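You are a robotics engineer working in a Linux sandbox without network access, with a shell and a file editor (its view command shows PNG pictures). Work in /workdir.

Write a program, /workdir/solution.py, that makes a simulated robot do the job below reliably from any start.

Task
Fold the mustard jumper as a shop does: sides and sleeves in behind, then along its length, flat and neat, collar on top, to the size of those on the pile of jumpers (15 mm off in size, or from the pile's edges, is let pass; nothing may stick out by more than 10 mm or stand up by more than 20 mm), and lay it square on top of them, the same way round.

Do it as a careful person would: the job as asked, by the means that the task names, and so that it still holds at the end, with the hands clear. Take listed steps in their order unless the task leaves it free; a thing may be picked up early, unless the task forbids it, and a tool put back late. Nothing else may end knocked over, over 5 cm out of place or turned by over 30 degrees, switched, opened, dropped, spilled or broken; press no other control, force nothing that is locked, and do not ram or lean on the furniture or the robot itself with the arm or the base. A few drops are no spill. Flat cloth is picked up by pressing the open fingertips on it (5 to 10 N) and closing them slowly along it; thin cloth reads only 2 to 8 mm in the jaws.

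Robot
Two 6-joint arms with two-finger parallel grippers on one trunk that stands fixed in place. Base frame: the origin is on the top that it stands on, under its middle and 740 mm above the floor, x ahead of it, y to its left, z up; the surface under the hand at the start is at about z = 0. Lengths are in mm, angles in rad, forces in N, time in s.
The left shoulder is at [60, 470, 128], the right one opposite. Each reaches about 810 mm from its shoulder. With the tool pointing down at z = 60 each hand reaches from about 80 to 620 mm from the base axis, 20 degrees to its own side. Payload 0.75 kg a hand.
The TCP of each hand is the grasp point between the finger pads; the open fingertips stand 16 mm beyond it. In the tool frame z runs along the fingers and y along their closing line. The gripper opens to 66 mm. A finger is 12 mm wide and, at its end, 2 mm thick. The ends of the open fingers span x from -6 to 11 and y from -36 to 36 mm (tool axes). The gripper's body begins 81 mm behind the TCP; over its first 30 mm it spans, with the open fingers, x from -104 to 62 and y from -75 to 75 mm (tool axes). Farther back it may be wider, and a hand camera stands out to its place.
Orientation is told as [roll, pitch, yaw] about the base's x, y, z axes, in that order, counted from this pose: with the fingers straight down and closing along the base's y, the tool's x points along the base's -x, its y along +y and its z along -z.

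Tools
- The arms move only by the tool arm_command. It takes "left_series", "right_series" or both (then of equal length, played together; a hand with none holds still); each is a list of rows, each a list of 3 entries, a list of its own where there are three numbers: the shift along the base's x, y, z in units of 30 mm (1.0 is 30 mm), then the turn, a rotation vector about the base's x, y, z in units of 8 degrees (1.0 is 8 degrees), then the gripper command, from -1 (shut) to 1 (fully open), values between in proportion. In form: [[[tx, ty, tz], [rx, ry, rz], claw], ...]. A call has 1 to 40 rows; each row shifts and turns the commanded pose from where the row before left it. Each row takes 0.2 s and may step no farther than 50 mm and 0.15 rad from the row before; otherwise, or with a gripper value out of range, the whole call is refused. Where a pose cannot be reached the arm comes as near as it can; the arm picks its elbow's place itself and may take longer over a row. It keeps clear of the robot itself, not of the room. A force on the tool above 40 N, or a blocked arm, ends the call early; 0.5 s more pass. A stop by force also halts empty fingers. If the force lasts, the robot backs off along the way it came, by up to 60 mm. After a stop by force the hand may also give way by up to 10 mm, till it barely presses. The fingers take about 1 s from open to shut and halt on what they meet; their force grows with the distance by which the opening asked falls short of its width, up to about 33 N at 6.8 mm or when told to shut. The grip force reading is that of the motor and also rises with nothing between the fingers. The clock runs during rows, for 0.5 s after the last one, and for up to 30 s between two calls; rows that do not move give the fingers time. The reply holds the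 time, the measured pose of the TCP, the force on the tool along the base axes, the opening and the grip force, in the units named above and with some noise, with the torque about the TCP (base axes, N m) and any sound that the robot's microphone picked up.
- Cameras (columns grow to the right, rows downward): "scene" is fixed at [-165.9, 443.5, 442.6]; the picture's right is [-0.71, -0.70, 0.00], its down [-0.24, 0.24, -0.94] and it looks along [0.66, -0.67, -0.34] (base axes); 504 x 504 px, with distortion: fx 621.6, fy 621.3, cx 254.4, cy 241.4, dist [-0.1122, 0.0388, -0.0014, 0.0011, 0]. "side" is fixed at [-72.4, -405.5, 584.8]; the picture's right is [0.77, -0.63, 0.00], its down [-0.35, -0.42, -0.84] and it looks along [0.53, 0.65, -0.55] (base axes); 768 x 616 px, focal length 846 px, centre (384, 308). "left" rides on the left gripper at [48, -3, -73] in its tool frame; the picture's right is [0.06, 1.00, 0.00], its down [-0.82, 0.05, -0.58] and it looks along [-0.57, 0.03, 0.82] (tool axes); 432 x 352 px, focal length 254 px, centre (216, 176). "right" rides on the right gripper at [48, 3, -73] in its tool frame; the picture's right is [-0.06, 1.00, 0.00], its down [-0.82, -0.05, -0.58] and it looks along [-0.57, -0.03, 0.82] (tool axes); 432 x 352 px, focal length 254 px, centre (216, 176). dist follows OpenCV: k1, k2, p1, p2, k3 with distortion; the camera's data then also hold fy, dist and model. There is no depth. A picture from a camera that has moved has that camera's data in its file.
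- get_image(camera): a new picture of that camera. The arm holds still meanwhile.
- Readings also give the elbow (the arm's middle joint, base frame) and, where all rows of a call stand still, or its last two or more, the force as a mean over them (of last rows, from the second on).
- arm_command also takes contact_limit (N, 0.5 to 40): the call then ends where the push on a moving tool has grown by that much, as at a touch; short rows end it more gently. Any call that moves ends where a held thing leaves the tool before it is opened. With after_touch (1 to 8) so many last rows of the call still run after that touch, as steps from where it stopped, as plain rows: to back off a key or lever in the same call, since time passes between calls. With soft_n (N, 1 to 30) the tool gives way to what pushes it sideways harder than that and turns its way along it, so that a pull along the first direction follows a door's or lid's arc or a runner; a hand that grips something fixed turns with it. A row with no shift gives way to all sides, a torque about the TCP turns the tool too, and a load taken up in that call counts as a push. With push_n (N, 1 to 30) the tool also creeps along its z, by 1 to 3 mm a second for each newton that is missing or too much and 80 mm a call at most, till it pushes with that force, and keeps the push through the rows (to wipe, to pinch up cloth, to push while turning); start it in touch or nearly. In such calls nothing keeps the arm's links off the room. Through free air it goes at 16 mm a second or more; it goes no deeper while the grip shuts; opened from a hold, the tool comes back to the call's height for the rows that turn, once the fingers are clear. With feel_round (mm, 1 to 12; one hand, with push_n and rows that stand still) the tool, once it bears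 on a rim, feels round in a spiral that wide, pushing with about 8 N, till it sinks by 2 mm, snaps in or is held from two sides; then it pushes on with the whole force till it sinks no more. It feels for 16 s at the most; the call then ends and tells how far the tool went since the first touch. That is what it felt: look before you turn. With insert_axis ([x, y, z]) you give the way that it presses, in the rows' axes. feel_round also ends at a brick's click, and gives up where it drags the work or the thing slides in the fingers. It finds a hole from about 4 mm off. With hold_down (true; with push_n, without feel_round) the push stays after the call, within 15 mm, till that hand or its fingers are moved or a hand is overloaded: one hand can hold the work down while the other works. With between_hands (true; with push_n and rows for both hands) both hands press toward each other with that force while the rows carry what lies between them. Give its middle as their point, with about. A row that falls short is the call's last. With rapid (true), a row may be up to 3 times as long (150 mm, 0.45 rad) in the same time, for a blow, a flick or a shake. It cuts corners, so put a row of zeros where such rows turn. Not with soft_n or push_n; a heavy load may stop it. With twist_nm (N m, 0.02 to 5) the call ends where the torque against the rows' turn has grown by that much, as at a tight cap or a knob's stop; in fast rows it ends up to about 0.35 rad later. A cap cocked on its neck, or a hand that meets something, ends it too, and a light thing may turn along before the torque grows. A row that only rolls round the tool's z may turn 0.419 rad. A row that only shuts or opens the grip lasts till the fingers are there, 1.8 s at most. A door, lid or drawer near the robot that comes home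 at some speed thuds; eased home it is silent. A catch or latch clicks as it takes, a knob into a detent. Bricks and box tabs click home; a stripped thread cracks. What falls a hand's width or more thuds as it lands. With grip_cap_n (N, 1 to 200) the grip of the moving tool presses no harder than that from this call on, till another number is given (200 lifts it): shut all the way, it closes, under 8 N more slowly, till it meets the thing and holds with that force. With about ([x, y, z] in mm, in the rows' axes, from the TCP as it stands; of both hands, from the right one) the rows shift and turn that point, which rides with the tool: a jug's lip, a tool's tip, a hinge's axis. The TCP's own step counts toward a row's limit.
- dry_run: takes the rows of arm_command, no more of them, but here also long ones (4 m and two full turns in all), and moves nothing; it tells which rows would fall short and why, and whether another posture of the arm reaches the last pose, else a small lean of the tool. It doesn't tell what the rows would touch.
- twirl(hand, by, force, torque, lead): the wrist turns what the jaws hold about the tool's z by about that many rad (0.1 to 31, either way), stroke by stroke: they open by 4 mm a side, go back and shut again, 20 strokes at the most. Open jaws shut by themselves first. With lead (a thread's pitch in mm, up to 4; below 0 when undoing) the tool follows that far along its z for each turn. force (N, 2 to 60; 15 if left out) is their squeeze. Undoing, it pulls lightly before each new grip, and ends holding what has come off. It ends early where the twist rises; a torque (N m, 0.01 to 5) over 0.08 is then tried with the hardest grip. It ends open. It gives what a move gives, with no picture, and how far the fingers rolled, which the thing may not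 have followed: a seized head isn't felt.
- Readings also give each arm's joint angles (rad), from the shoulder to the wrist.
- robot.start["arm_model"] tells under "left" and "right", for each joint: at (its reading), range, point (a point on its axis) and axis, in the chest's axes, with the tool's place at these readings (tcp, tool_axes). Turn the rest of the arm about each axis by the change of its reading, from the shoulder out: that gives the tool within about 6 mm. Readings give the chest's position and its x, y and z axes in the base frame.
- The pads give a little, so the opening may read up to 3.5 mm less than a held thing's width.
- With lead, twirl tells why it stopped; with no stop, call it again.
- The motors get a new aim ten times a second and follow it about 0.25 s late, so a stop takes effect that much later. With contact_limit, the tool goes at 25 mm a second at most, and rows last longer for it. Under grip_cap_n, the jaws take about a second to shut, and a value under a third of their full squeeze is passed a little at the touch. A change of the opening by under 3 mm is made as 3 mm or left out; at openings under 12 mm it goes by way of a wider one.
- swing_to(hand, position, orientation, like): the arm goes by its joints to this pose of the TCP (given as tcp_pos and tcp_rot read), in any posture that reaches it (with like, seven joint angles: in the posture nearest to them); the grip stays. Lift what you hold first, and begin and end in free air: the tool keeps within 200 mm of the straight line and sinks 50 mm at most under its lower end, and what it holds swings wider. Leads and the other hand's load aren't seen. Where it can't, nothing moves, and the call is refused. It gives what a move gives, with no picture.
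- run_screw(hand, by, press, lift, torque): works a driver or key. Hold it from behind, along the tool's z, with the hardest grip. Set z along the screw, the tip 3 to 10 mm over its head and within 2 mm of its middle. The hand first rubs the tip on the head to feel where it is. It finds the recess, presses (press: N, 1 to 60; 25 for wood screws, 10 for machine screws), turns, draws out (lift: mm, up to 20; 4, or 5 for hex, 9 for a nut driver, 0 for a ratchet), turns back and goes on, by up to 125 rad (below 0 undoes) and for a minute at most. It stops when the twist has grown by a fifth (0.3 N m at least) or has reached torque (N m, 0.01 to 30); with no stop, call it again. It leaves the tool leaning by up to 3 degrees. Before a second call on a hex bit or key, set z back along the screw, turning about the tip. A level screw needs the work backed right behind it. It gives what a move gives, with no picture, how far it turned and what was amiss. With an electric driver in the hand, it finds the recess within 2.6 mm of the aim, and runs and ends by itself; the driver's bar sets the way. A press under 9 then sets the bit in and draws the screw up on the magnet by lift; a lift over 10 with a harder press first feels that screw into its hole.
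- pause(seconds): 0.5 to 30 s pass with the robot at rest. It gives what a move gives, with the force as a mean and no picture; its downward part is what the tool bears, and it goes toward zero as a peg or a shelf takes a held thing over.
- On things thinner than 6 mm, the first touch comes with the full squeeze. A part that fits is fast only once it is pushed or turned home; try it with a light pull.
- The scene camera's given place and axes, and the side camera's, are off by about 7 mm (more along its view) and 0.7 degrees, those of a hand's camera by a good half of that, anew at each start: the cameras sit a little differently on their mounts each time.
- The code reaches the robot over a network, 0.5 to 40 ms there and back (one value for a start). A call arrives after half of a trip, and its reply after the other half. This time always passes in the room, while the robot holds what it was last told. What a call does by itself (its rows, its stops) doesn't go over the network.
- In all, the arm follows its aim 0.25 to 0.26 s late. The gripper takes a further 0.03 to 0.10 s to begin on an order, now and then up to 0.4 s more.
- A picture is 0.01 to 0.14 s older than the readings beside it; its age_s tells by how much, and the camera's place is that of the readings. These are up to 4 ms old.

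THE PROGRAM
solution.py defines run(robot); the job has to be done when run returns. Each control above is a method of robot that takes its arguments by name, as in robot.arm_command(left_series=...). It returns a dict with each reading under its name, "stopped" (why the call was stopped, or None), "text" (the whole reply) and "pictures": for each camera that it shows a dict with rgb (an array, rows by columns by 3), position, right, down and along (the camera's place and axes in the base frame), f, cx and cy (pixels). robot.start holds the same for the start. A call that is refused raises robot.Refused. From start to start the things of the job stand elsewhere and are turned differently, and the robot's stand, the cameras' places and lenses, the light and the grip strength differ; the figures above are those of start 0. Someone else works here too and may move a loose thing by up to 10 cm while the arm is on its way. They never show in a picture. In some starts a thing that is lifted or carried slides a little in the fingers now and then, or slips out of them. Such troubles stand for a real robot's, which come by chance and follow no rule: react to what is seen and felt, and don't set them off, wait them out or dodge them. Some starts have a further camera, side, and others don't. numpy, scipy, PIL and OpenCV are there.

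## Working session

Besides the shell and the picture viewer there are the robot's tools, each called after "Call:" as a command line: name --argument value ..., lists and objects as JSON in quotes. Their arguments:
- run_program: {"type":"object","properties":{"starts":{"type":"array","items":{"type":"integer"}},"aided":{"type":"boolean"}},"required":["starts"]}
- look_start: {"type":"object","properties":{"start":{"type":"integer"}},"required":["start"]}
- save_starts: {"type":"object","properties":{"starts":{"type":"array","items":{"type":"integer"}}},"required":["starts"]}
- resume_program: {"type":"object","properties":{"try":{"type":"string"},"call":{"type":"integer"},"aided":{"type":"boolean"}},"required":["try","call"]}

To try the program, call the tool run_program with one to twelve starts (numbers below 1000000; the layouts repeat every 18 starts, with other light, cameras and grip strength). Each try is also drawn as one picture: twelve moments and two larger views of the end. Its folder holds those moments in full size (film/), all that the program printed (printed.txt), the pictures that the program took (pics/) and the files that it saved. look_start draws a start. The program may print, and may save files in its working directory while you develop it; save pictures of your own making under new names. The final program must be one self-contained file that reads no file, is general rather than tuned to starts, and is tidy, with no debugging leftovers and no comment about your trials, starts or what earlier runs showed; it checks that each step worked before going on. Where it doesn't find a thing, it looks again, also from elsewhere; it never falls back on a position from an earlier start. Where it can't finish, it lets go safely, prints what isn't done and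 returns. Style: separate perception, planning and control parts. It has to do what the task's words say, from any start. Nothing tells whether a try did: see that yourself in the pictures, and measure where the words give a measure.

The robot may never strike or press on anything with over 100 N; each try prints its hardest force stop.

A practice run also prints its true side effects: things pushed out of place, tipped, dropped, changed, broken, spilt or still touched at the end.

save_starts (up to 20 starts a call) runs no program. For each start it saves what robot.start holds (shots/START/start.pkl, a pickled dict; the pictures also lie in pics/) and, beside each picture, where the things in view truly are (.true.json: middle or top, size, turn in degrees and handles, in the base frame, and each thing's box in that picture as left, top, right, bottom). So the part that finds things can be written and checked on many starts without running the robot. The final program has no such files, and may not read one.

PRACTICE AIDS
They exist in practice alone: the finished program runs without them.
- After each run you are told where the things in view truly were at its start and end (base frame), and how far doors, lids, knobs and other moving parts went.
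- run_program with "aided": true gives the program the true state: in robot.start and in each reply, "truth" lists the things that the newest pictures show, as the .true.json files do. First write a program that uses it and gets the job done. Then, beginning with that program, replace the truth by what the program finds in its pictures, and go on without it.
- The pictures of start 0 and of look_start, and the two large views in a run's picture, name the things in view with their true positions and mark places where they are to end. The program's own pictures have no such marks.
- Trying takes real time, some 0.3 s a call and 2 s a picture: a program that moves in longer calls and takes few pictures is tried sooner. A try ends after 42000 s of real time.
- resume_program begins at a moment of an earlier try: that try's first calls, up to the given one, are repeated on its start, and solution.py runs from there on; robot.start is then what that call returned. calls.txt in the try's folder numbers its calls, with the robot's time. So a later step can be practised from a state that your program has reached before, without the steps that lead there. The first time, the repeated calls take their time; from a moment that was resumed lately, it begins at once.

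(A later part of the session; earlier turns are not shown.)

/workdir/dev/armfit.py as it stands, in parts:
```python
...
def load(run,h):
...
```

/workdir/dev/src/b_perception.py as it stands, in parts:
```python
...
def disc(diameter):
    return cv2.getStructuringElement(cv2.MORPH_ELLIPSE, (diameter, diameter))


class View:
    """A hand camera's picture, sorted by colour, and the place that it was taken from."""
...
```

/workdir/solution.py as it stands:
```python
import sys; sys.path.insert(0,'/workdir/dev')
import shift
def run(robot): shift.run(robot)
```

```bash
cd /workdir/dev; cp fold.py ../solution.py; cat /tmp/a.txt /tmp/b.txt; for n in 219 225 227 218 230 232 224 223 228 226 231 233; do echo "--- $n"; grep 'REL\|PUSH\|MEASURE\|SETBACK [^t]\|SETBACK the [^j]\|END\|TEXT' ../runs/059_start$n/log.txt | cut -c1-250 | sed 's/, /,/g; s/ T:M.*//; s/across.* n\[/n[/'; done
```

```text
Traceback (most recent call last):
  File "/workdir/dev/caltest2.py", line 16, in <module>
    held=[pickle.loads(pickle.load(open(glob.glob(run+f'/*_p2_{h}.pkl')[0],'rb'))['arm']) for h in F.HANDS]; t0=[a.tips for a in held]
                       ~~~~~~~~~~~~~~~~~~~~~~~~~~~~~~~~~~~~~~~~~~~~~~~~~~~~~~~~~~^^^^^^^
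KeyError: 'arm'
Traceback (most recent call last):
  File "/workdir/dev/caltest2.py", line 16, in <module>
    held=[pickle.loads(pickle.load(open(glob.glob(run+f'/*_p2_{h}.pkl')[0],'rb'))['arm']) for h in F.HANDS]; t0=[a.tips for a in held]
                       ~~~~~~~~~~~~~~~~~~~~~~~~~~~~~~~~~~~~~~~~~~~~~~~~~~~~~~~~~~^^^^^^^
KeyError: 'arm'
--- 219
  REL held n[-66,-8] c[29,-6] cuffs[61,61] sh[-11,-12] top139 b(353,173,-23.0) |l [411,195,107] e[1,-2,7] F1 g11.6 |r [372,98,106] e[-1,0,2] F1 g11.6
  REL open n[-66,-8] c[33,-6] cuffs[70,74] sh[-11,-12] top129 b(353,173,-23.0) |l [412,198,105] e[3,1,5] F-0 g60.1 |r [372,97,102] e[-1,-1,-1] F0 g60.1
  REL away n[-66,-8] c[37,-5] cuffs[74,82] sh[-11,-12] top123 b(353,173,-23.0) |l [436,188,153] e[3,1,-12] F-1 g60.1 |r [397,87,138] e[0,0,-30] F-1 g60.1
  MEASURE 0 along [-77,103] [-71,103] [-70,101] [-76,100] [-74,94] n[-66,-8] c[38,-6] cuffs[76,86] sh[-11,-12] top118 b(353,173,-23.0)
  PUSH A 102 77
  REL pushed n[-69,-5] c[34,-6] cuffs[74,80] sh[-13,-16] top119 b(333,178,-20.0) |l [435,181,65] e[-1,1,-13] F-1 g11.9 |r [400,88,69] e[3,-4,-12] F3 g12.2
  MEASURE 1 along [-98,77] [-93,79] [-91,78] [74,76] [-87,71] n[-69,-5] c[34,-6] cuffs[74,81] sh[-13,-16] top118 b(333,178,-20.0)
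  PUSH B 77 57
  REL pushed n[-71,-4] c[33,-5] cuffs[72,76] sh[-13,-18] top118 b(321,186,-22.0) |l [403,144,64] e[1,1,-12] F0 g66.0 |r [292,-258,260] e[2,2,1] F2 g65.7
  MEASURE 2 along [-116,61] [-110,62] [-108,63] [58,60] [-96,57] n[-71,-4] c[33,-5] cuffs[73,79] sh[-13,-18] top118 b(321,186,-22.0)
END [] t 417 real 3746 
--- 225
  SETBACK a move was stopped: stopped in row 1 (right hand): the force on the tool passed its limit at 47 N (the readings are from after the stop); the commanded pose is now the measured one
  REL open n[109,-288] c[15,-310] cuffs[-28,-12] sh[67,85] top36 b(310,154,-11.0) |l [231,-94,13] e[1,-1,17] F7 g65.5 |r [222,-194,12] e[1,-2,1] F4 g65.5
  REL away n[109,-288] c[14,-310] cuffs[-32,-13] sh[67,85] top41 b(310,154,-11.0) |l [227,-91,58] e[-3,2,-4] F-3 g65.9 |r [220,-198,70] e[-1,-5,-7] F-3 g65.9
  REL held n[-85,18] c[22,4] cuffs[63,53] sh[-33,-46] top140 b(310,154,-11.0) |l [365,198,114] e[2,-2,28] F2 g12.2 |r [344,94,107] e[-2,-1,-3] F-0 g10.1
  REL open n[-85,18] c[26,4] cuffs[81,64] sh[-33,-46] top131 b(310,154,-11.0) |l [364,198,112] e[1,-2,27] F1 g60.1 |r [344,95,108] e[-2,0,-2] F1 g60.1
  REL away n[-85,18] c[31,5] cuffs[94,68] sh[-33,-46] top116 b(310,154,-11.0) |l [391,194,165] e[3,-1,15] F-2 g60.1 |r [373,89,141] e[3,-1,-33] F-1 g60.1
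  MEASURE 0 along [-77,87] [-91,93] [-82,96] [-80,100] [-88,-84] n[-85,17] c[31,4] cuffs[95,68] sh[-33,-46] top113 b(310,155,-11.0)
  PUSH B 94 74
  REL pushed n[-85,17] c[25,4] cuffs[77,58] sh[-34,-48] top124 b(310,155,-11.0) |l [385,143,85] e[3,1,8] F1 g65.9 |r [296,-253,254] e[7,7,-5] F3 g65.9
  MEASURE 1 along [-78,84] [-91,88] [-82,91] [-81,-80] [-88,-84] n[-85,17] c[28,3] cuffs[90,62] sh[-34,-48] top118 b(310,155,-11.0)
  PUSH A 88 68
  REL pushed n[-85,18] c[30,4] cuffs[87,62] sh[-33,-47] top114 b(278,158,-8.0) |l [381,193,66] e[0,2,14] F1 g11.5 |r [364,94,72] e[1,-3,-28] F1 g11.5
  MEASURE 2 along [-109,55] [-119,59] [-113,62] [-114,62] [-119,60] n[-85,18] c[29,4] cuffs[89,61] sh[-34,-48] top116 b(278,158,-8.0)
END [] t 449 real 4050 
--- 227
  SETBACK the work is no longer where it was seen
  REL open n[118,-303] c[39,-323] cuffs[11,18] sh[78,91] top52 b(357,173,-22.0) |l [230,-88,89] e[4,-1,6] F2 g65.7 |r [220,-194,91] e[3,0,8] F2 g65.7
  REL away n[118,-303] c[39,-323] cuffs[11,18] sh[78,91] top52 b(357,173,-22.0) |l [227,-83,123] e[1,4,-24] F-2 g65.7 |r [218,-198,141] e[1,-3,-7] F-2 g65.7
  SETBACK the work is no longer where it was seen
  REL open n[118,-303] c[39,-323] cuffs[11,18] sh[78,91] top52 b(357,173,-22.0) |l [228,-84,89] e[2,3,6] F1 g65.7 |r [219,-195,93] e[1,1,11] F2 g65.7
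  REL away n[118,-303] c[39,-323] cuffs[11,18] sh[78,91] top52 b(357,173,-22.0) |l [227,-83,122] e[2,4,-26] F-1 g65.7 |r [217,-200,142] e[-1,-4,-5] F-2 g65.7
  SETBACK the work is no longer where it was seen
  REL open n[118,-303] c[39,-323] cuffs[11,18] sh[78,91] top52 b(357,173,-22.0) |l [226,-84,85] e[1,2,3] F1 g65.7 |r [220,-194,93] e[2,1,10] F1 g65.7
  REL away n[118,-303] c[39,-323] cuffs[11,18] sh[78,91] top52 b(357,173,-22.0) |l [224,-84,120] e[-2,3,-28] F-2 g65.7 |r [219,-197,142] e[1,-3,-6] F-2 g65.7
  SETBACK the work is no longer where it was seen
  REL open n[118,-303] c[39,-323] cuffs[11,18] sh[78,91] top52 b(357,173,-22.0) |l [231,-86,87] e[6,1,4] F2 g65.7 |r [219,-194,90] e[2,1,8] F2 g65.7
  REL away n[118,-303] c[39,-323] cuffs[11,18] sh[78,91] top52 b(357,173,-22.0) |l [228,-82,123] e[2,5,-25] F-3 g65.7 |r [218,-198,141] e[1,-3,-7] F-1 g65.7
END ['could not lay the packet on the pile: the work is no longer where it was seen'] t 408 real 2759 
--- 218
  REL held n[-74,-7] c[26,-2] cuffs[62,66] sh[-19,-9] top140 b(324,169,-15.0) |l [383,200,109] e[3,-3,9] F1 g11.6 |r [356,99,108] e[1,-1,-4] F-2 g10.9
  REL open n[-75,-8] c[31,-3] cuffs[74,78] sh[-20,-9] top127 b(324,169,-15.0) |l [382,198,109] e[3,-5,9] F0 g60.1 |r [356,99,108] e[1,-1,-4] F1 g59.8
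  REL away n[-74,-7] c[34,-2] cuffs[80,83] sh[-19,-9] top116 b(324,169,-15.0) |l [408,198,160] e[3,2,-5] F-2 g60.1 |r [385,91,144] e[5,-2,-33] F-1 g59.8
  MEASURE 0 along [-80,96] [-75,99] [-76,100] [-80,-78] [-74,96] n[-74,-6] c[35,-3] cuffs[83,83] sh[-20,-9] top113 b(324,169,-15.0)
  PUSH B 99 77
  REL pushed n[-75,-6] c[32,-3] cuffs[75,78] sh[-22,-11] top116 b(309,172,-14.0) |l [399,145,71] e[1,2,-11] F1 g66.0 |r [291,-252,253] e[1,7,-6] F2 g65.8
  MEASURE 1 along [-96,79] [-91,80] [-92,81] [-99,79] [-90,78] n[-75,-6] c[33,-3] cuffs[79,80] sh[-21,-11] top114 b(309,172,-14.0)
  PUSH A 80 60
  REL pushed n[-75,-8] c[29,-3] cuffs[72,77] sh[-24,-11] top117 b(293,180,-18.0) |l [391,197,86] e[1,2,-9] F-1 g11.4 |r [366,101,72] e[2,-2,-18] F2 g12.0
  MEASURE 2 along [-109,57] [-111,61] [-109,62] [61,62] [-108,60] n[-75,-8] c[31,-2] cuffs[76,79] sh[-24,-11] top114 b(293,180,-18.0)
END [] t 414 real 3980 
--- 230
  REL held n[-67,7] c[28,-2] cuffs[59,52] sh[-14,-12] top144 b(345,159,-21.0) |l [406,194,108] e[2,-2,11] F1 g10.1 |r [366,93,106] e[-2,-3,-7] F-1 g11.5
  REL open n[-68,7] c[32,-4] cuffs[70,64] sh[-14,-11] top133 b(345,159,-21.0) |l [406,194,105] e[2,-1,9] F1 g59.5 |r [366,93,107] e[-2,-2,-7] F0 g60.2
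  REL away n[-67,7] c[37,-3] cuffs[83,68] sh[-14,-10] top122 b(345,159,-21.0) |l [430,185,168] e[2,-1,6] F-2 g59.5 |r [393,86,147] e[0,0,-31] F-0 g60.2
  MEASURE 0 along [-75,97] [-75,100] [-68,104] [-69,-68] [-76,103] n[-67,5] c[38,-5] cuffs[87,70] sh[-13,-11] top117 b(345,160,-21.0)
  PUSH A 101 77
  REL pushed n[-68,2] c[32,-5] cuffs[80,67] sh[-17,-12] top125 b(335,167,-23.0) |l [429,182,85] e[-1,2,-9] F1 g11.8 |r [400,86,70] e[5,-4,-25] F-0 g12.0
  MEASURE 1 along [-79,79] [-91,83] [-81,87] [-82,86] [-88,81] n[-68,2] c[34,-4] cuffs[82,68] sh[-17,-12] top120 b(335,167,-23.0)
  PUSH B 84 64
  REL pushed n[-68,3] c[34,-5] cuffs[81,67] sh[-17,-12] top121 b(318,173,-21.0) |l [404,140,62] e[0,2,-9] F-0 g65.8 |r [292,-254,256] e[3,6,-4] F1 g65.8
  MEASURE 2 along [-104,63] [-106,65] [-99,69] [65,67] [-105,62] n[-68,3] c[34,-5] cuffs[82,68] sh[-17,-12] top120 b(318,173,-21.0)
END [] t 415 real 4055 
--- 232
  REL held n[-66,11] c[28,3] cuffs[61,60] sh[-24,-10] top140 b(323,158,-13.0) |l [375,198,106] e[-1,-2,7] F2 g11.4 |r [357,93,106] e[1,-2,3] F-0 g11.8
  REL open n[-67,10] c[32,4] cuffs[72,70] sh[-24,-10] top133 b(323,158,-13.0) |l [376,198,105] e[0,-2,6] F1 g60.0 |r [356,92,103] e[0,-3,0] F0 g60.4
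  REL away n[-66,10] c[37,4] cuffs[77,81] sh[-22,-10] top125 b(323,158,-13.0) |l [400,190,155] e[-2,-2,-9] F-1 g60.0 |r [381,88,139] e[-1,-1,-29] F-0 g60.4
  MEASURE 0 along [-69,101] [-74,104] [-74,106] [-76,-71] [-78,100] n[-64,8] c[39,4] cuffs[79,86] sh[-22,-10] top119 b(323,159,-13.0)
  PUSH B 104 77
  REL pushed n[-63,8] c[37,4] cuffs[76,81] sh[-22,-10] top121 b(306,163,-13.0) |l [397,147,61] e[1,8,-14] F1 g65.7 |r [299,-256,258] e[10,3,-2] F2 g66.1
  MEASURE 1 along [-85,81] [-91,84] [-91,87] [-94,84] [-93,79] n[-64,8] c[38,4] cuffs[77,84] sh[-22,-10] top120 b(306,163,-13.0)
  PUSH A 83 63
  REL pushed n[-64,10] c[35,5] cuffs[72,81] sh[-23,-10] top121 b(294,169,-16.0) |l [392,193,85] e[2,3,-10] F-0 g12.2 |r [371,95,69] e[4,-2,-10] F0 g12.5
  MEASURE 2 along [-89,61] [-108,68] [-103,72] [67,69] [-103,64] n[-64,10] c[37,5] cuffs[73,83] sh[-23,-10] top120 b(294,169,-16.0)
END [] t 407 real 3781 
--- 224
  REL held n[-68,4] c[27,1] cuffs[62,64] sh[-27,-19] top141 b(311,162,-12.0) |l [366,202,111] e[3,-1,9] F1 g11.1 |r [347,99,109] e[2,0,-1] F-1 g11.9
  REL open n[-68,4] c[29,1] cuffs[72,73] sh[-27,-19] top131 b(311,162,-12.0) |l [366,203,108] e[3,0,6] F-0 g52.1 |r [347,99,108] e[2,0,-2] F1 g51.8
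  REL away n[-67,4] c[35,1] cuffs[79,82] sh[-27,-18] top118 b(311,162,-12.0) |l [382,202,160] e[4,2,-7] F-2 g52.1 |r [363,99,149] e[2,3,-26] F1 g51.8
  MEASURE 0 along [-72,100] [-72,102] [-72,103] [-72,-69] [-78,97] n[-67,3] c[36,0] cuffs[80,82] sh[-27,-19] top115 b(311,162,-12.0)
  PUSH A 102 77
  REL pushed n[-71,3] c[31,0] cuffs[70,76] sh[-30,-21] top122 b(300,168,-15.0) |l [392,193,85] e[1,1,-8] F-0 g12.4 |r [377,95,73] e[6,-4,-16] F2 g12.2
  MEASURE 1 along [-88,79] [-94,84] [-86,84] [-85,83] [-92,78] n[-71,4] c[32,0] cuffs[73,77] sh[-30,-22] top120 b(300,168,-15.0)
  PUSH B 83 63
  REL pushed n[-71,4] c[26,0] cuffs[62,62] sh[-30,-23] top126 b(300,168,-15.0) |l [372,149,87] e[1,2,-10] F1 g65.9 |r [290,-256,259] e[1,3,0] F1 g65.6
  MEASURE 2 along [-87,76] [-94,79] [-85,79] [-86,79] [-92,77] n[-71,4] c[30,0] cuffs[71,72] sh[-30,-22] top122 b(300,168,-15.0)
END [] t 410 real 4092 
--- 223
  REL held n[-76,-4] c[25,-3] cuffs[62,55] sh[-2,-32] top144 b(349,168,-23.0) |l [413,197,110] e[0,-2,5] F2 g12.0 |r [375,97,102] e[-1,-3,-20] F-2 g11.8
  REL open n[-77,-3] c[28,-2] cuffs[72,67] sh[-3,-32] top135 b(349,168,-23.0) |l [413,197,108] e[-1,-2,3] F1 g52.0 |r [375,97,106] e[-1,-3,-17] F-2 g51.9
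  REL away n[-76,-4] c[33,-2] cuffs[82,73] sh[-3,-31] top122 b(349,168,-23.0) |l [428,191,165] e[-1,-1,-5] F-2 g52.0 |r [392,94,159] e[1,1,-28] F1 g51.8
  MEASURE 0 along [-85,97] [-79,101] [-76,101] [-78,100] [-75,97] n[-76,-3] c[33,-2] cuffs[85,75] sh[-3,-31] top116 b(349,168,-23.0)
  PUSH B 100 77
  REL pushed n[-77,-3] c[28,-1] cuffs[67,65] sh[-6,-33] top122 b(349,168,-23.0) |l [427,138,78] e[3,1,-3] F7 g66.0 |r [291,-250,257] e[2,10,-3] F2 g65.8
  MEASURE 1 along [-83,91] [-80,92] [-76,92] [-78,89] [-76,91] n[-77,-3] c[29,-2] cuffs[71,67] sh[-6,-32] top121 b(349,168,-23.0)
  PUSH A 91 71
  REL pushed n[-76,-4] c[27,-1] cuffs[68,67] sh[-6,-33] top124 b(336,178,-26.0) |l [433,185,89] e[0,0,-12] F0 g11.5 |r [403,95,73] e[8,-2,-28] F-0 g12.2
  MEASURE 2 along [-96,71] [-100,75] [-94,74] [-92,76] [-94,74] n[-77,-3] c[29,-2] cuffs[73,68] sh[-5,-33] top121 b(336,178,-26.0)
END [] t 393 real 3592 
--- 228
  REL held n[-77,-6] c[25,-5] cuffs[67,63] sh[-28,-28] top145 b(306,161,-11.0) |l [365,200,111] e[3,-3,7] F1 g10.5 |r [346,98,113] e[1,0,5] F2 g12.0
  REL open n[-78,-6] c[29,-6] cuffs[78,71] sh[-28,-28] top134 b(306,161,-11.0) |l [365,202,109] e[3,-2,5] F0 g51.7 |r [346,98,111] e[1,-1,3] F0 g52.1
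  REL away n[-77,-7] c[35,-5] cuffs[94,85] sh[-28,-28] top119 b(306,161,-11.0) |l [380,200,161] e[3,0,-9] F-1 g51.7 |r [364,95,145] e[4,0,-28] F-2 g52.1
  MEASURE 0 along [-85,99] [-77,104] [-74,104] [-80,-79] [-72,102] n[-77,-8] c[35,-5] cuffs[97,85] sh[-28,-28] top115 b(306,161,-11.0)
  PUSH A 103 77
  REL pushed n[-81,-8] c[29,-6] cuffs[86,79] sh[-33,-29] top117 b(290,167,-14.0) |l [391,194,85] e[0,1,-10] F-0 g12.2 |r [375,96,70] e[3,-3,-9] F-0 g12.6
  MEASURE 1 along [-100,73] [-100,80] [-94,81] [-94,81] [-94,78] n[-81,-8] c[31,-6] cuffs[90,80] sh[-33,-29] top116 b(290,167,-14.0)
  PUSH B 80 60
  REL pushed n[-82,-7] c[25,-5] cuffs[67,67] sh[-35,-30] top123 b(290,167,-14.0) |l [371,149,88] e[2,1,-13] F0 g65.5 |r [292,-252,262] e[3,8,3] F2 g65.9
  MEASURE 2 along [-101,71] [-101,76] [-95,78] [76,77] [-94,77] n[-82,-7] c[28,-5] cuffs[84,76] sh[-35,-30] top118 b(290,167,-14.0)
END [] t 402 real 3747 
--- 226
  REL held n[-62,6] c[29,-2] cuffs[61,55] sh[-23,-6] top144 b(310,159,-11.0) |l [365,202,112] e[2,-1,10] F2 g11.9 |r [346,97,109] e[-1,-1,-1] F-1 g12.9
  REL open n[-62,6] c[31,-1] cuffs[68,60] sh[-24,-6] top137 b(310,159,-11.0) |l [365,203,110] e[2,0,8] F1 g51.8 |r [346,97,109] e[-2,-1,-2] F-1 g52.1
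  REL away n[-63,7] c[38,0] cuffs[85,64] sh[-24,-6] top126 b(310,159,-11.0) |l [381,201,165] e[3,0,-3] F-2 g51.8 |r [363,95,145] e[-1,-1,-30] F-2 g52.1
  MEASURE 0 along [-68,102] [-70,105] [-72,104] [-76,101] [-84,97] n[-63,6] c[38,-1] cuffs[88,63] sh[-25,-7] top117 b(311,159,-11.0)
  PUSH B 103 77
  REL pushed n[-64,8] c[30,0] cuffs[69,50] sh[-26,-12] top126 b(310,159,-11.0) |l [390,146,84] e[3,1,-11] F0 g65.8 |r [291,-254,259] e[1,6,-1] F1 g66.1
  MEASURE 1 along [-69,92] [-73,93] [-72,93] [-76,92] [-84,92] n[-64,8] c[34,-1] cuffs[79,53] sh[-26,-12] top122 b(310,159,-11.0)
  PUSH A 93 73
  REL pushed n[-64,8] c[29,-1] cuffs[72,51] sh[-29,-13] top126 b(299,165,-13.0) |l [390,195,82] e[2,2,-8] F-0 g12.2 |r [377,97,74] e[7,-3,-13] F2 g11.5
  MEASURE 2 along [-86,74] [-92,76] [-86,77] [-88,77] [-95,75] n[-66,7] c[30,-1] cuffs[75,52] sh[-29,-13] top123 b(299,165,-14.0)
END [] t 407 real 3820 
--- 231
  REL held n[-61,2] c[30,-1] cuffs[71,64] sh[-13,-18] top141 b(311,148,-12.0) |l [370,194,110] e[3,-2,10] F3 g10.8 |r [346,91,107] e[-1,-1,-2] F-2 g10.8
  REL open n[-61,2] c[33,0] cuffs[77,71] sh[-13,-18] top134 b(311,148,-12.0) |l [370,195,108] e[3,-2,8] F0 g51.4 |r [346,91,107] e[-1,-1,-3] F-0 g51.8
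  REL away n[-61,2] c[38,0] cuffs[85,75] sh[-13,-18] top125 b(311,148,-12.0) |l [385,193,159] e[2,0,-6] F-1 g51.4 |r [364,89,149] e[2,0,-26] F-0 g51.8
  MEASURE 0 along [-81,99] [-82,103] [-73,103] [-66,-64] [-75,99] n[-62,1] c[38,-1] cuffs[88,74] sh[-15,-20] top119 b(312,149,-12.0)
  PUSH A 102 77
  REL pushed n[-64,1] c[32,-1] cuffs[77,71] sh[-19,-22] top125 b(298,155,-14.0) |l [394,186,85] e[0,1,-8] F-0 g12.2 |r [378,89,68] e[4,-3,-11] F2 g12.2
  MEASURE 1 along [-95,76] [-99,81] [-90,82] [-80,81] [-89,76] n[-64,1] c[34,-1] cuffs[80,71] sh[-19,-22] top122 b(298,155,-14.0)
  PUSH B 81 61
  REL pushed n[-66,2] c[26,-1] cuffs[63,61] sh[-21,-26] top128 b(298,155,-14.0) |l [372,141,87] e[0,0,-9] F1 g65.8 |r [292,-254,258] e[2,6,-1] F1 g65.5
  MEASURE 2 along [-97,70] [-100,74] [-91,74] [-82,75] [-90,73] n[-66,2] c[30,-1] cuffs[74,64] sh[-21,-25] top125 b(298,155,-14.0)
END [] t 391 real 3796 
--- 233
  REL held n[-70,-4] c[25,-3] cuffs[56,61] sh[-34,-18] top142 b(355,159,-24.0) |l [411,195,114] e[2,-2,6] F1 g12.2 |r [372,96,103] e[-1,-1,-12] F1 g10.9
  REL open n[-69,-5] c[30,-3] cuffs[69,72] sh[-34,-18] top134 b(355,159,-24.0) |l [412,196,113] e[2,0,5] F2 g52.0 |r [373,96,103] e[-1,-1,-12] F-1 g52.4
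  REL away n[-69,-5] c[35,-3] cuffs[80,85] sh[-34,-17] top121 b(355,159,-24.0) |l [428,189,173] e[3,-1,1] F-2 g52.0 |r [388,90,148] e[0,0,-32] F-2 g52.4
  MEASURE 0 along [-76,100] [-73,102] [-69,101] [-76,99] [-73,95] n[-69,-3] c[37,-3] cuffs[80,88] sh[-33,-16] top116 b(355,159,-24.0)
  PUSH B 101 77
  REL pushed n[-71,-3] c[26,-3] cuffs[66,63] sh[-37,-21] top124 b(355,159,-24.0) |l [423,132,78] e[1,-1,-3] F8 g66.0 |r [290,-254,259] e[0,5,-1] F1 g66.0
  MEASURE 1 along [-78,91] [-75,89] [-70,89] [-77,88] [-76,87] n[-71,-4] c[29,-3] cuffs[69,70] sh[-37,-21] top123 b(355,159,-24.0)
  PUSH A 89 69
  REL pushed n[-76,-1] c[18,-2] cuffs[58,54] sh[-41,-27] top129 b(355,159,-24.0) |l [429,182,92] e[-1,-1,-13] F-0 g11.5 |r [394,94,82] e[2,-1,-3] F1 g11.7
  MEASURE 2 along [-81,77] [-79,79] [-75,80] [-79,79] [-80,77] n[-76,-1] c[22,-2] cuffs[65,61] sh[-41,-26] top126 b(355,159,-24.0)
END [] t 408 real 3789 
```

```bash
cd /workdir/dev; grep -v '^   slid\|REL' ../runs/059_start227/log.txt | cut -c1-170 | head -120; echo; sed -n '/== lay/,/== pat/p' ../runs/059_start225/log.txt | cut -c1-200; grep -h mismatch ../runs/05[379]*/log.txt | awk '{printf "%.2f\n",$2}' | sort | uniq -c
python - <<'E'
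import pickle,glob,cv2,numpy as np,fold as F
fs=sorted(glob.glob('../runs/059_start227/*_lay_[lr]*.pkl'))[3:7]; r=[];q=[]
for f in fs:
    d=pickle.load(open(f,'rb')); v=F.View(d['raw'],pickle.loads(d['arm'])); im=cv2.resize(d['raw']['rgb'],None,fx=2,fy=2); q.append(cv2.resize(im,None,fx=.56,fy=.56)); im[v.mustard]=im[v.mustard]//2+np.uint8([0,0,120]); im[v.hidden]=im[v.hidden]//2+np.uint8([0,100,0]); r.append(cv2.resize(im,None,fx=.56,fy=.56))
cv2.imwrite('/tmp/c.png',np.vstack([np.hstack(q),np.hstack(r)])[:,:,::-1])
E
```

```text
== cal call 0 t 0 real 0
  align (238,21,-0.4) miss 6.4  T:M neck[219, -6, 2] c[402, -8, 2] top10
  cal (208,-9,-0.8) [-0.7 -2.7  1.9  4.5 -1.  -1.1  0.2 -0.1 -0.9] [ 0.3 -4.1 -6.8] [ 0.1 -1.8  1.2 -1.1  2.  -1.8  0.2 -0.1 -1. ] [ 0.8 -1.9 -1.9]  T:M neck[219, -6, 2] 
== pile call 21 t 20 real 64
  top (425,578,17.2) 176x170 h60  T:M neck[219, -6, 2] c[402, -8, 2] top10 b(428,588,19) r(425,575,20) g(433,571,17)
  top (425,577,17.5) 169x165 h73  T:M neck[219, -6, 2] c[402, -8, 2] top10 b(428,588,19) r(425,575,20) g(433,571,17)
  press |l [430, 577, 73] e[6, 1, 11] F7 g66.0
  top (424,577,17.8) 170x165 h70  T:M neck[219, -6, 2] c[402, -8, 2] top10 b(427,588,19) r(425,575,20) g(432,571,17)
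== sleeveL call 45 t 52 real 89
  align (207,-12,-0.4) miss 1.8  T:M neck[219, -6, 2] c[402, -8, 2] top10 b(427,588,19) r(425,575,20) g(432,571,17)
  mismatch 0.091
  press |l [477, 344, 2] e[2, 0, 12] F8 g30.0
  hold |l [476, 340, 2] e[2, -5, 12] F16 g2.6
  hold |l [394, -46, 0] e[-1, 8, -23] F3 g2.3
  level |l [396, -56, 15] e[1, -1, -25] F0 g2.3
  align (206,-35,1.4) miss 3.3  T:M neck[224, -10, 2] c[399, -55, 4] top27 b(427,588,19) r(425,575,20) g(432,571,17)
== sleeveR call 71 t 87 real 324
  press |r [462, -370, 1] e[2, 1, 13] F12 g30.4
  hold |r [463, -367, 1] e[2, 4, 13] F17 g2.6
  hold |r [379, -13, 22] e[-2, -2, 1] F0 g2.3
  level |r [379, -11, 15] e[-2, 0, 2] F2 g2.3
  align (206,-34,1.4) miss 2.6  T:M neck[225, -13, 2] c[394, -23, 5] top26
== side1 call 91 t 113 real 539
  press |l [271, 30, 3] e[2, -2, 12] F9 g65.3 |r [273, -94, 7] e[1, 3, 13] F8 g66.0
  align (148,-22,-3.8) miss 1.6  T:M neck[162, -15, 2] c[333, -29, 5] top25
  press |r [226, 146, 2] e[3, 3, 9] F10 g26.1 |l [493, 82, -3] e[2, -3, 10] F8 g25.4
  hold |r [228, 145, 1] e[5, 2, 9] F5 g2.0
  hold |l [494, 80, -2] e[2, -5, 10] F8 g5.0
  hold |r [218, -10, 24] e[5, 0, -8] F-1 g2.0 |l [486, 0, 19] e[0, 2, -4] F-0 g4.6
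  level |r [213, -11, 23] e[0, -1, -12] F-2 g2.0 |l [486, 0, 17] e[0, 2, -3] F0 g4.6
  align (153,3,-4.9) miss 1.8  T:M neck[166, -7, 2] c[333, -42, 7] top26
  frame (153,3,-4.9) 
  across [-165, 72] [-201, 71] [-191, 69] [-153, 70] [-146, 69] [-142, 61] along [-4, 367] [4, 366] [-1, 365]
== side2 call 127 t 160 real 896
  press |l [436, 3, 0] e[2, -5, 10] F6 g66.0 |r [245, 26, 7] e[0, 2, 14] F8 g65.7
  align (134,16,1.6) miss 1.3  T:M neck[154, 23, 2] c[321, 0, 7] top26
  frame (134,16,1.6) 
  across [-161, 83] [-192, 79] [-184, 81] [-152, 73] [-146, 76] [-134, 72] along [-1, 367] [12, 366] [5, 365]
  press |l [216, -170, -2] e[0, -5, 11] F9 g26.1 |r [478, -102, -1] e[4, 4, 10] F12 g25.4
  hold |l [218, -171, -3] e[1, -5, 10] F6 g0.0
  hold |r [477, -99, -1] e[3, 7, 10] F12 g6.9
  press |l [218, -163, -3] e[2, -4, 16] F15 g26.1
  hold |l [223, -164, -4] e[7, -4, 15] F12 g1.7
  hold |r [477, -100, -1] e[3, 6, 10] F11 g6.6
  hold |l [215, 8, 24] e[3, 0, -7] F-0 g1.7 |r [475, -27, 24] e[4, 1, 1] F3 g3.0
  level |l [209, 11, 21] e[-2, 3, -14] F-2 g1.7 |r [471, -30, 13] e[-1, -2, -10] F1 g3.0
  frame (135,-12,5.1)  T:M neck[150, 0, 2] c[316, 9, 9] top35
  across [-83, 89] [-83, 87] [-82, 85] [-82, 82] [-79, 82] [-76, 77] along [-1, 366] [9, 367] [0, 367]
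== length call 174 t 218 real 1577
  mismatch 0.012
  press |l [489, 79, 2] e[2, -1, 15] F10 g32.0 |r [496, -38, 2] e[0, 2, -2] F8 g32.3
  hold |l [488, 76, 2] e[1, -4, 15] F10 g4.3
  hold |r [493, -36, 2] e[-2, 4, -2] F7 g4.6
  hold |l [130, 48, 45] e[1, -1, 7] F1 g4.0 |r [139, -69, 44] e[0, 3, 6] F2 g4.3
  level |l [130, 49, 30] e[1, 0, 8] F2 g4.0 |r [140, -68, 30] e[0, 4, 8] F1 g4.3
  packet (203,1,-175.1) 183x169 h0  T:M neck[161, 5, 2] c[245, 2, 19] top62
  across [-88, 90] [-85, 85] [-68, 72] along [-84, 62] [-88, 95] [-93, 91] [-93, 93] [-92, 92]
== turn call 196 t 242 real 1894
  press |l [246, 36, 11] e[2, -4, 13] F7 g65.7 |r [162, -35, 10] e[2, 3, 14] F10 g65.7
  packet (281,-76,-82.0) 173x167 h0  T:M neck[299, -127, 2] c[292, -47, 16] top52
  across [-84, 86] [-86, 83] [-63, 82] along [-76, 42] [-84, 96] [-93, 89] [-86, 86] [-83, 87]
  mismatch 0.030
  press |l [318, -34, 10] e[0, -3, 15] F12 g65.7 |r [245, -119, 10] e[1, 1, 11] F7 g65.7
  packet (290,-145,-3.0) 180x162 h0  T:M neck[353, -152, 2] c[272, -141, 15] top52
  across [-86, 87] [-82, 84] [-64, 76] along [-86, 51] [-89, 93] [-94, 92] [-88, 89] [-84, 90]
== fetch call 236 t 286 real 2625
  top (423,577,17.4) 171x166 h70  T:M neck[353, -152, 2] c[272, -141, 15] top52 b(427,588,19) r(425,575,20) g(432,571,17)
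  press |l [428, 577, 70] e[5, 0, 16] F20 g65.3
  top (350,167,-23.0) 169x164 h70  T:M neck[353, -152, 2] c[272, -141, 15] top52 b(357,173,-22) r(356,176,-20) g(361,169,-23)
== lay call 260 t 318 real 2674
  top (350,167,-23.0) 169x165 h70  T:M neck[353, -152, 2] c[272, -141, 15] top52 b(357,173,-22) r(356,176,-20) g(361,169,-23)
  far 83.8 of 84.6
  far 88.5 of 84.6
  packet (291,-146,-3.1) 180x162 h0  T:M neck[353, -152, 2] c[272, -141, 15] top52 b(357,173,-22) r(356,176,-20) g(361,169,-23)
  across [-86, 87] [-82, 83] [-64, 76] along [-86, 42] [-90, 94] [-94, 92] [-88, 89] [-85, 89]
  mismatch 0.121
  SETBACK the work is no longer where it was seen
  top (350,166,-23.0) 169x165 h70  T:M neck[353, -152, 2] c[272, -141, 15] top52 b(357,173,-22) r(356,176,-20) g(361,169,-23)
  far 83.6 of 84.5
  far 88.0 of 84.5
  packet (291,-146,-3.2) 180x162 h0  T:M neck[353, -152, 2] c[272, -141, 15] top52 b(357,173,-22) r(356,176,-20) g(361,169,-23)
  across [-86, 87] [-82, 83] [-64, 75] along [-86, 45] [-90, 95] [-95, 91] [-88, 89] [-84, 89]
  mismatch 0.123
  SETBACK the work is no longer where it was seen
  top (350,166,-23.0) 169x164 h70  T:M neck[353, -152, 2] c[272, -141, 15] top52 b(357,173,-22) r(356,176,-20) g(361,169,-23)
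  far 83.5 of 84.5
  far 87.9 of 84.5
  packet (291,-146,-2.8) 180x161 h0  T:M neck[353, -152, 2] c[272, -141, 15] top52 b(357,173,-22) r(356,176,-20) g(361,169,-23)
  across [-86, 88] [-82, 83] [-64, 76] along [-86, 45] [-90, 94] [-94, 91] [-88, 90] [-84, 90]
  mismatch 0.129
  SETBACK the work is no longer where it was seen
  top (350,166,-23.0) 169x165 h70  T:M neck[353, -152, 2] c[272, -141, 15] top52 b(357,173,-22) r(356,176,-20) g(361,169,-23)
  far 83.6 of 84.5
  far 88.1 of 84.5
  packet (291,-146,-2.9) 180x161 h0  T:M neck[353, -152, 2] c[272, -141, 15] top52 b(357,173,-22) r(356,176,-20) g(361,169,-23)
  across [-86, 88] [-82, 83] [-63, 76] along [-86, 49] [-90, 94] [-95, 92] [-88, 90] [-84, 90]
  mismatch 0.123
  SETBACK the work is no longer where it was seen
== return call 333
END ['could not lay the packet on the pile: the work is no longer where it was seen'] t 408 real 2759  T:M neck[353, -152, 2] c[272, -141, 15] top52 b(357,173,-22) r(356,

== lay call 252 t 302 real 2483
  top (306,157,-10.9) 171x166 h67  T:M neck[361, -150, 1] c[265, -154, 14] top44 b(310,154,-11) r(303,155,-10) g(309,149,-12)
  far 86.1 of 85.4
  far 84.7 of 85.4
  packet (287,-152,-5.2) 166x166 h0  T:M neck[361, -150, 1] c[265, -154, 14] top44 b(310,154,-11) r(303,155,-10) g(309,149,-12)
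  across [-83, 79] [-87, 84] [-75, 85] along [-81, 84] [-84, 85] [-86, 79] [-82, 92] [-79, 92]
   SWING right [219.6, -202.6, 24.5] [219.2, -203.2, 24.7] None
  SETBACK a move was stopped: stopped in row 1 (right hand): the force on the tool passed its limit at 47 N (the readings are from after the stop); the commanded pose is now the measured one
  REL open n[109, -288] c[15, -310] cuffs[-28, -12] sh[67, 85] top36 b(310,154,-11.0) |l [231, -94, 13] e[1, -1, 17] F7 g65.5 |r [222, -194, 12] e[1, -2, 1] F4 g65.5
  REL away n[109, -288] c[14, -310] cuffs[-32, -13] sh[67, 85] top41 b(310,154,-11.0) |l [227, -91, 58] e[-3, 2, -4] F-3 g65.9 |r [220, -198, 70] e[-1, -5, -7] F-3 g65.9
  top (305,157,-10.9) 171x166 h67  T:M neck[362, -150, 1] c[265, -153, 14] top41 b(310,154,-11) r(303,155,-10) g(309,149,-12)
  far 86.3 of 85.4
  far 84.4 of 85.4
  packet (288,-152,-5.4) 168x167 h0  T:M neck[362, -150, 1] c[265, -153, 14] top41 b(310,154,-11) r(303,155,-10) g(309,149,-12)
  across [-83, 79] [-87, 84] [-77, 85] along [-80, 85] [-84, 85] [-87, 80] [-83, 93] [-80, 91]
  press |l [230, -95, 14] e[1, -2, 30] F3 g60.1 |r [217, -198, 11] e[0, 3, 8] F11 g59.8
  hold |l [232, -95, 13] e[4, -2, 29] F8 g12.6
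  hold |r [218, -198, 11] e[1, 3, 8] F9 g11.2
  hold |l [361, 200, 136] e[-1, 0, 21] F-1 g12.2 |r [342, 96, 116] e[-4, 2, 1] F1 g10.1
  level |l [365, 198, 114] e[2, -2, 28] F2 g12.2 |r [344, 94, 107] e[-2, -1, -3] F-0 g10.1
  REL held n[-85, 18] c[22, 4] cuffs[63, 53] sh[-33, -46] top140 b(310,154,-11.0) |l [365, 198, 114] e[2, -2, 28] F2 g12.2 |r [344, 94, 107] e[-2, -1, -3] F-0 g10.1
  REL open n[-85, 18] c[26, 4] cuffs[81, 64] sh[-33, -46] top131 b(310,154,-11.0) |l [364, 198, 112] e[1, -2, 27] F1 g60.1 |r [344, 95, 108] e[-2, 0, -2] F1 g60.1
  REL away n[-85, 18] c[31, 5] cuffs[94, 68] sh[-33, -46] top116 b(310,154,-11.0) |l [391, 194, 165] e[3, -1, 15] F-2 g60.1 |r [373, 89, 141] e[3, -1, -33] F-1 g60.1
== pat call 316 t 374 real 3526
     11 0.01
      9 0.02
      5 0.03
      3 0.04
      1 0.05
      1 0.06
      1 0.09
      3 0.12
      1 0.13
```

View /tmp/c.png

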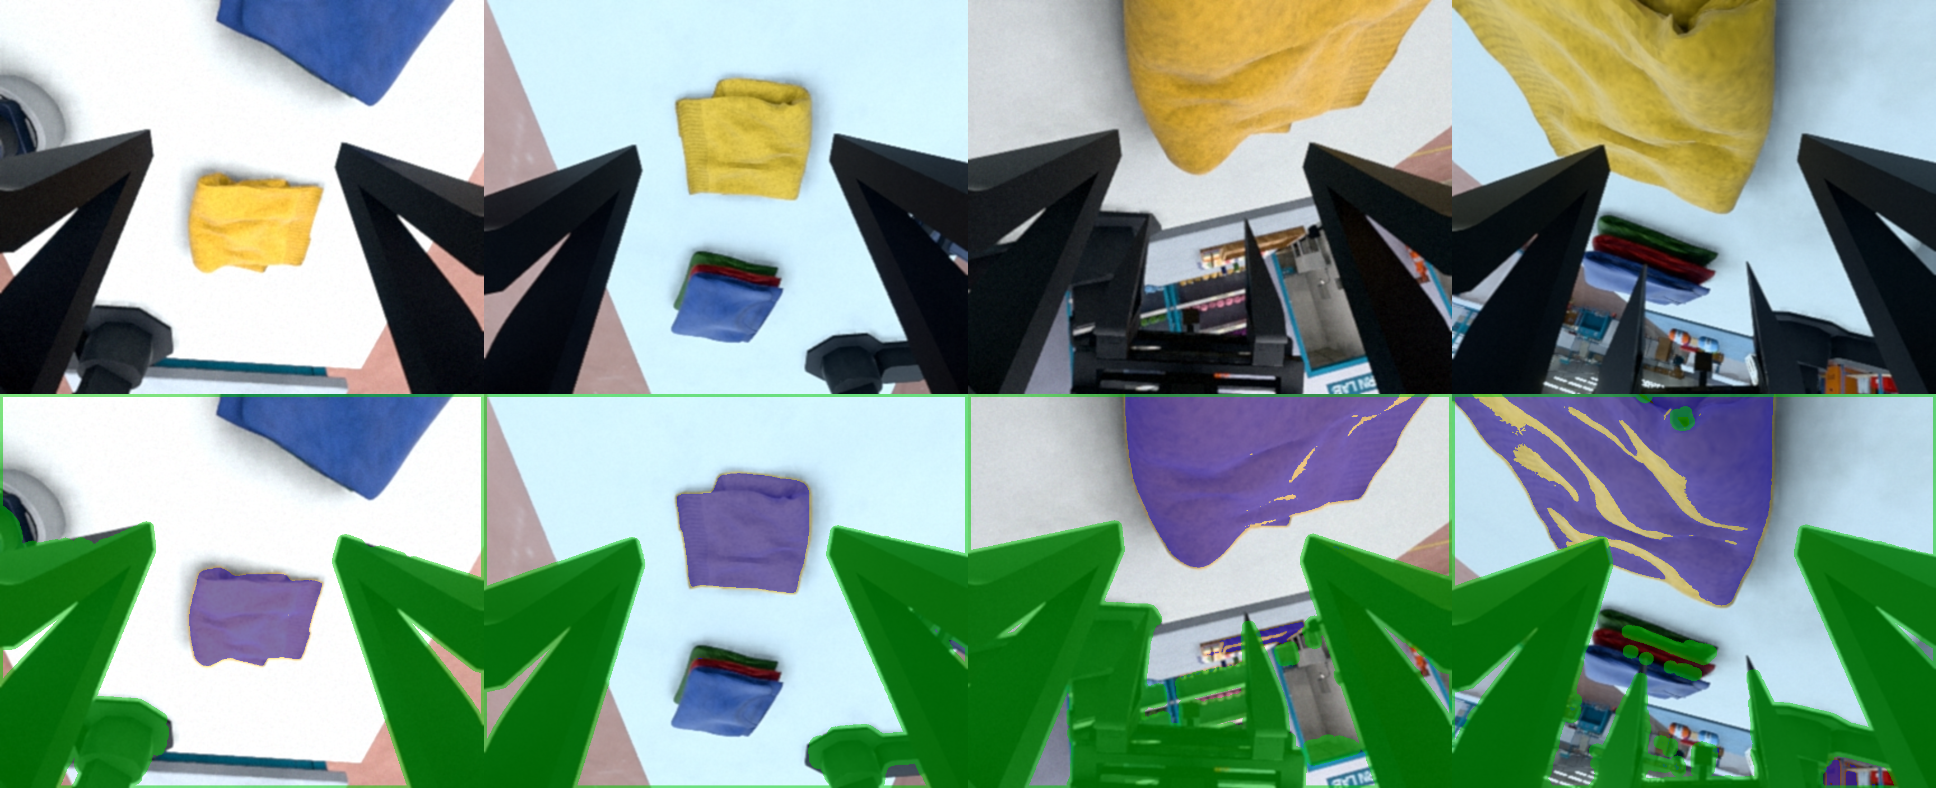

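```bash
cd /workdir/dev; cat > pale.py <<'E'
import glob,cv2,numpy as np,fold as F,sys
S=int(sys.argv[1]); R=[]
def masks(f):
    rgb=cv2.resize(cv2.imread(f)[:,:,::-1],None,fx=2,fy=2,interpolation=cv2.INTER_CUBIC); h,s,v=cv2.split(cv2.cvtColor(rgb,cv2.COLOR_RGB2HSV))
    strong=(h>12)&(h<34)&(s>120)&(v>60); weak=cv2.erode(np.uint8((h>15)&(h<34)&(s>S)&(v>100)|strong),F.disc(5))>0
    n,l,st,_=cv2.connectedComponentsWithStats(np.uint8(weak|strong)); share=np.bincount(l.ravel(),strong.ravel())/st[:,4]
    return rgb,strong,weak&~strong,weak&~strong&(share[l]>.5)
seen=set()
for run in sorted(glob.glob('../runs/0[2-5]*_start*'),reverse=True):
    n=run.split('start')[-1]; fs=sorted(glob.glob(run+'/pics/*t.png'))
    if n in seen or len(fs)<40: continue
    seen.add(n); o=[(int(k.sum()),int((w&~k).sum()),f) for f in fs[2::3] for _,s,w,k in[masks(f)]]
    R.append((max(o),max(o,key=lambda x:x[1])))
print(len(R)); ims=[]
for i in(0,1):
    top=sorted([r[i] for r in R],key=lambda x:-x[i])[:12]; print([(t[i],t[2][8:]) for t in top])
    for t in top:
        rgb,s,w,k=masks(t[2]); rgb[k]=rgb[k]//2+np.uint8([0,0,127]); rgb[w&~k]=rgb[w&~k]//2+np.uint8([127,0,60]); ims.append(cv2.resize(rgb,(330,269),interpolation=cv2.INTER_AREA))
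cv2.imwrite('/tmp/c.png',np.vstack([np.hstack(ims[i:i+6]) for i in range(0,24,6)])[:,:,::-1])
E
OMP_NUM_THREADS=1 timeout 550 python pale.py 70
```

```text
87
[(25639, '059_start227/pics/364_right.png'), (11702, '057_start215/pics/318_left.png'), (8641, '038_start155/pics/113_right.png'), (6041, '059_start231/pics/290_left.png'), (5426, '053_start171/pics/369_right.png'), (4650, '053_start169/pics/310_left.png'), (4497, '057_start210/pics/307_right.png'), (4159, '059_start233/pics/309_left.png'), (4133, '057_start216/pics/298_left.png'), (3976, '059_start218/pics/290_right.png'), (3886, '059_start225/pics/352_left.png'), (3784, '059_start226/pics/291_right.png')]
[(7478, '057_start210/pics/122_left.png'), (5383, '028_start138/pics/127_left.png'), (5196, '028_start134/pics/167_right.png'), (5194, '054_start180/pics/156_right.png'), (5065, '035_start156/pics/126_left.png'), (5062, '053_start166/pics/128_left.png'), (5032, '059_start224/pics/160_right.png'), (5000, '035_start157/pics/164_right.png'), (4672, '057_start209/pics/158_right.png'), (4580, '057_start214/pics/126_left.png'), (4472, '058_start221/pics/180_left.png'), (4438, '059_start228/pics/121_left.png')]
```

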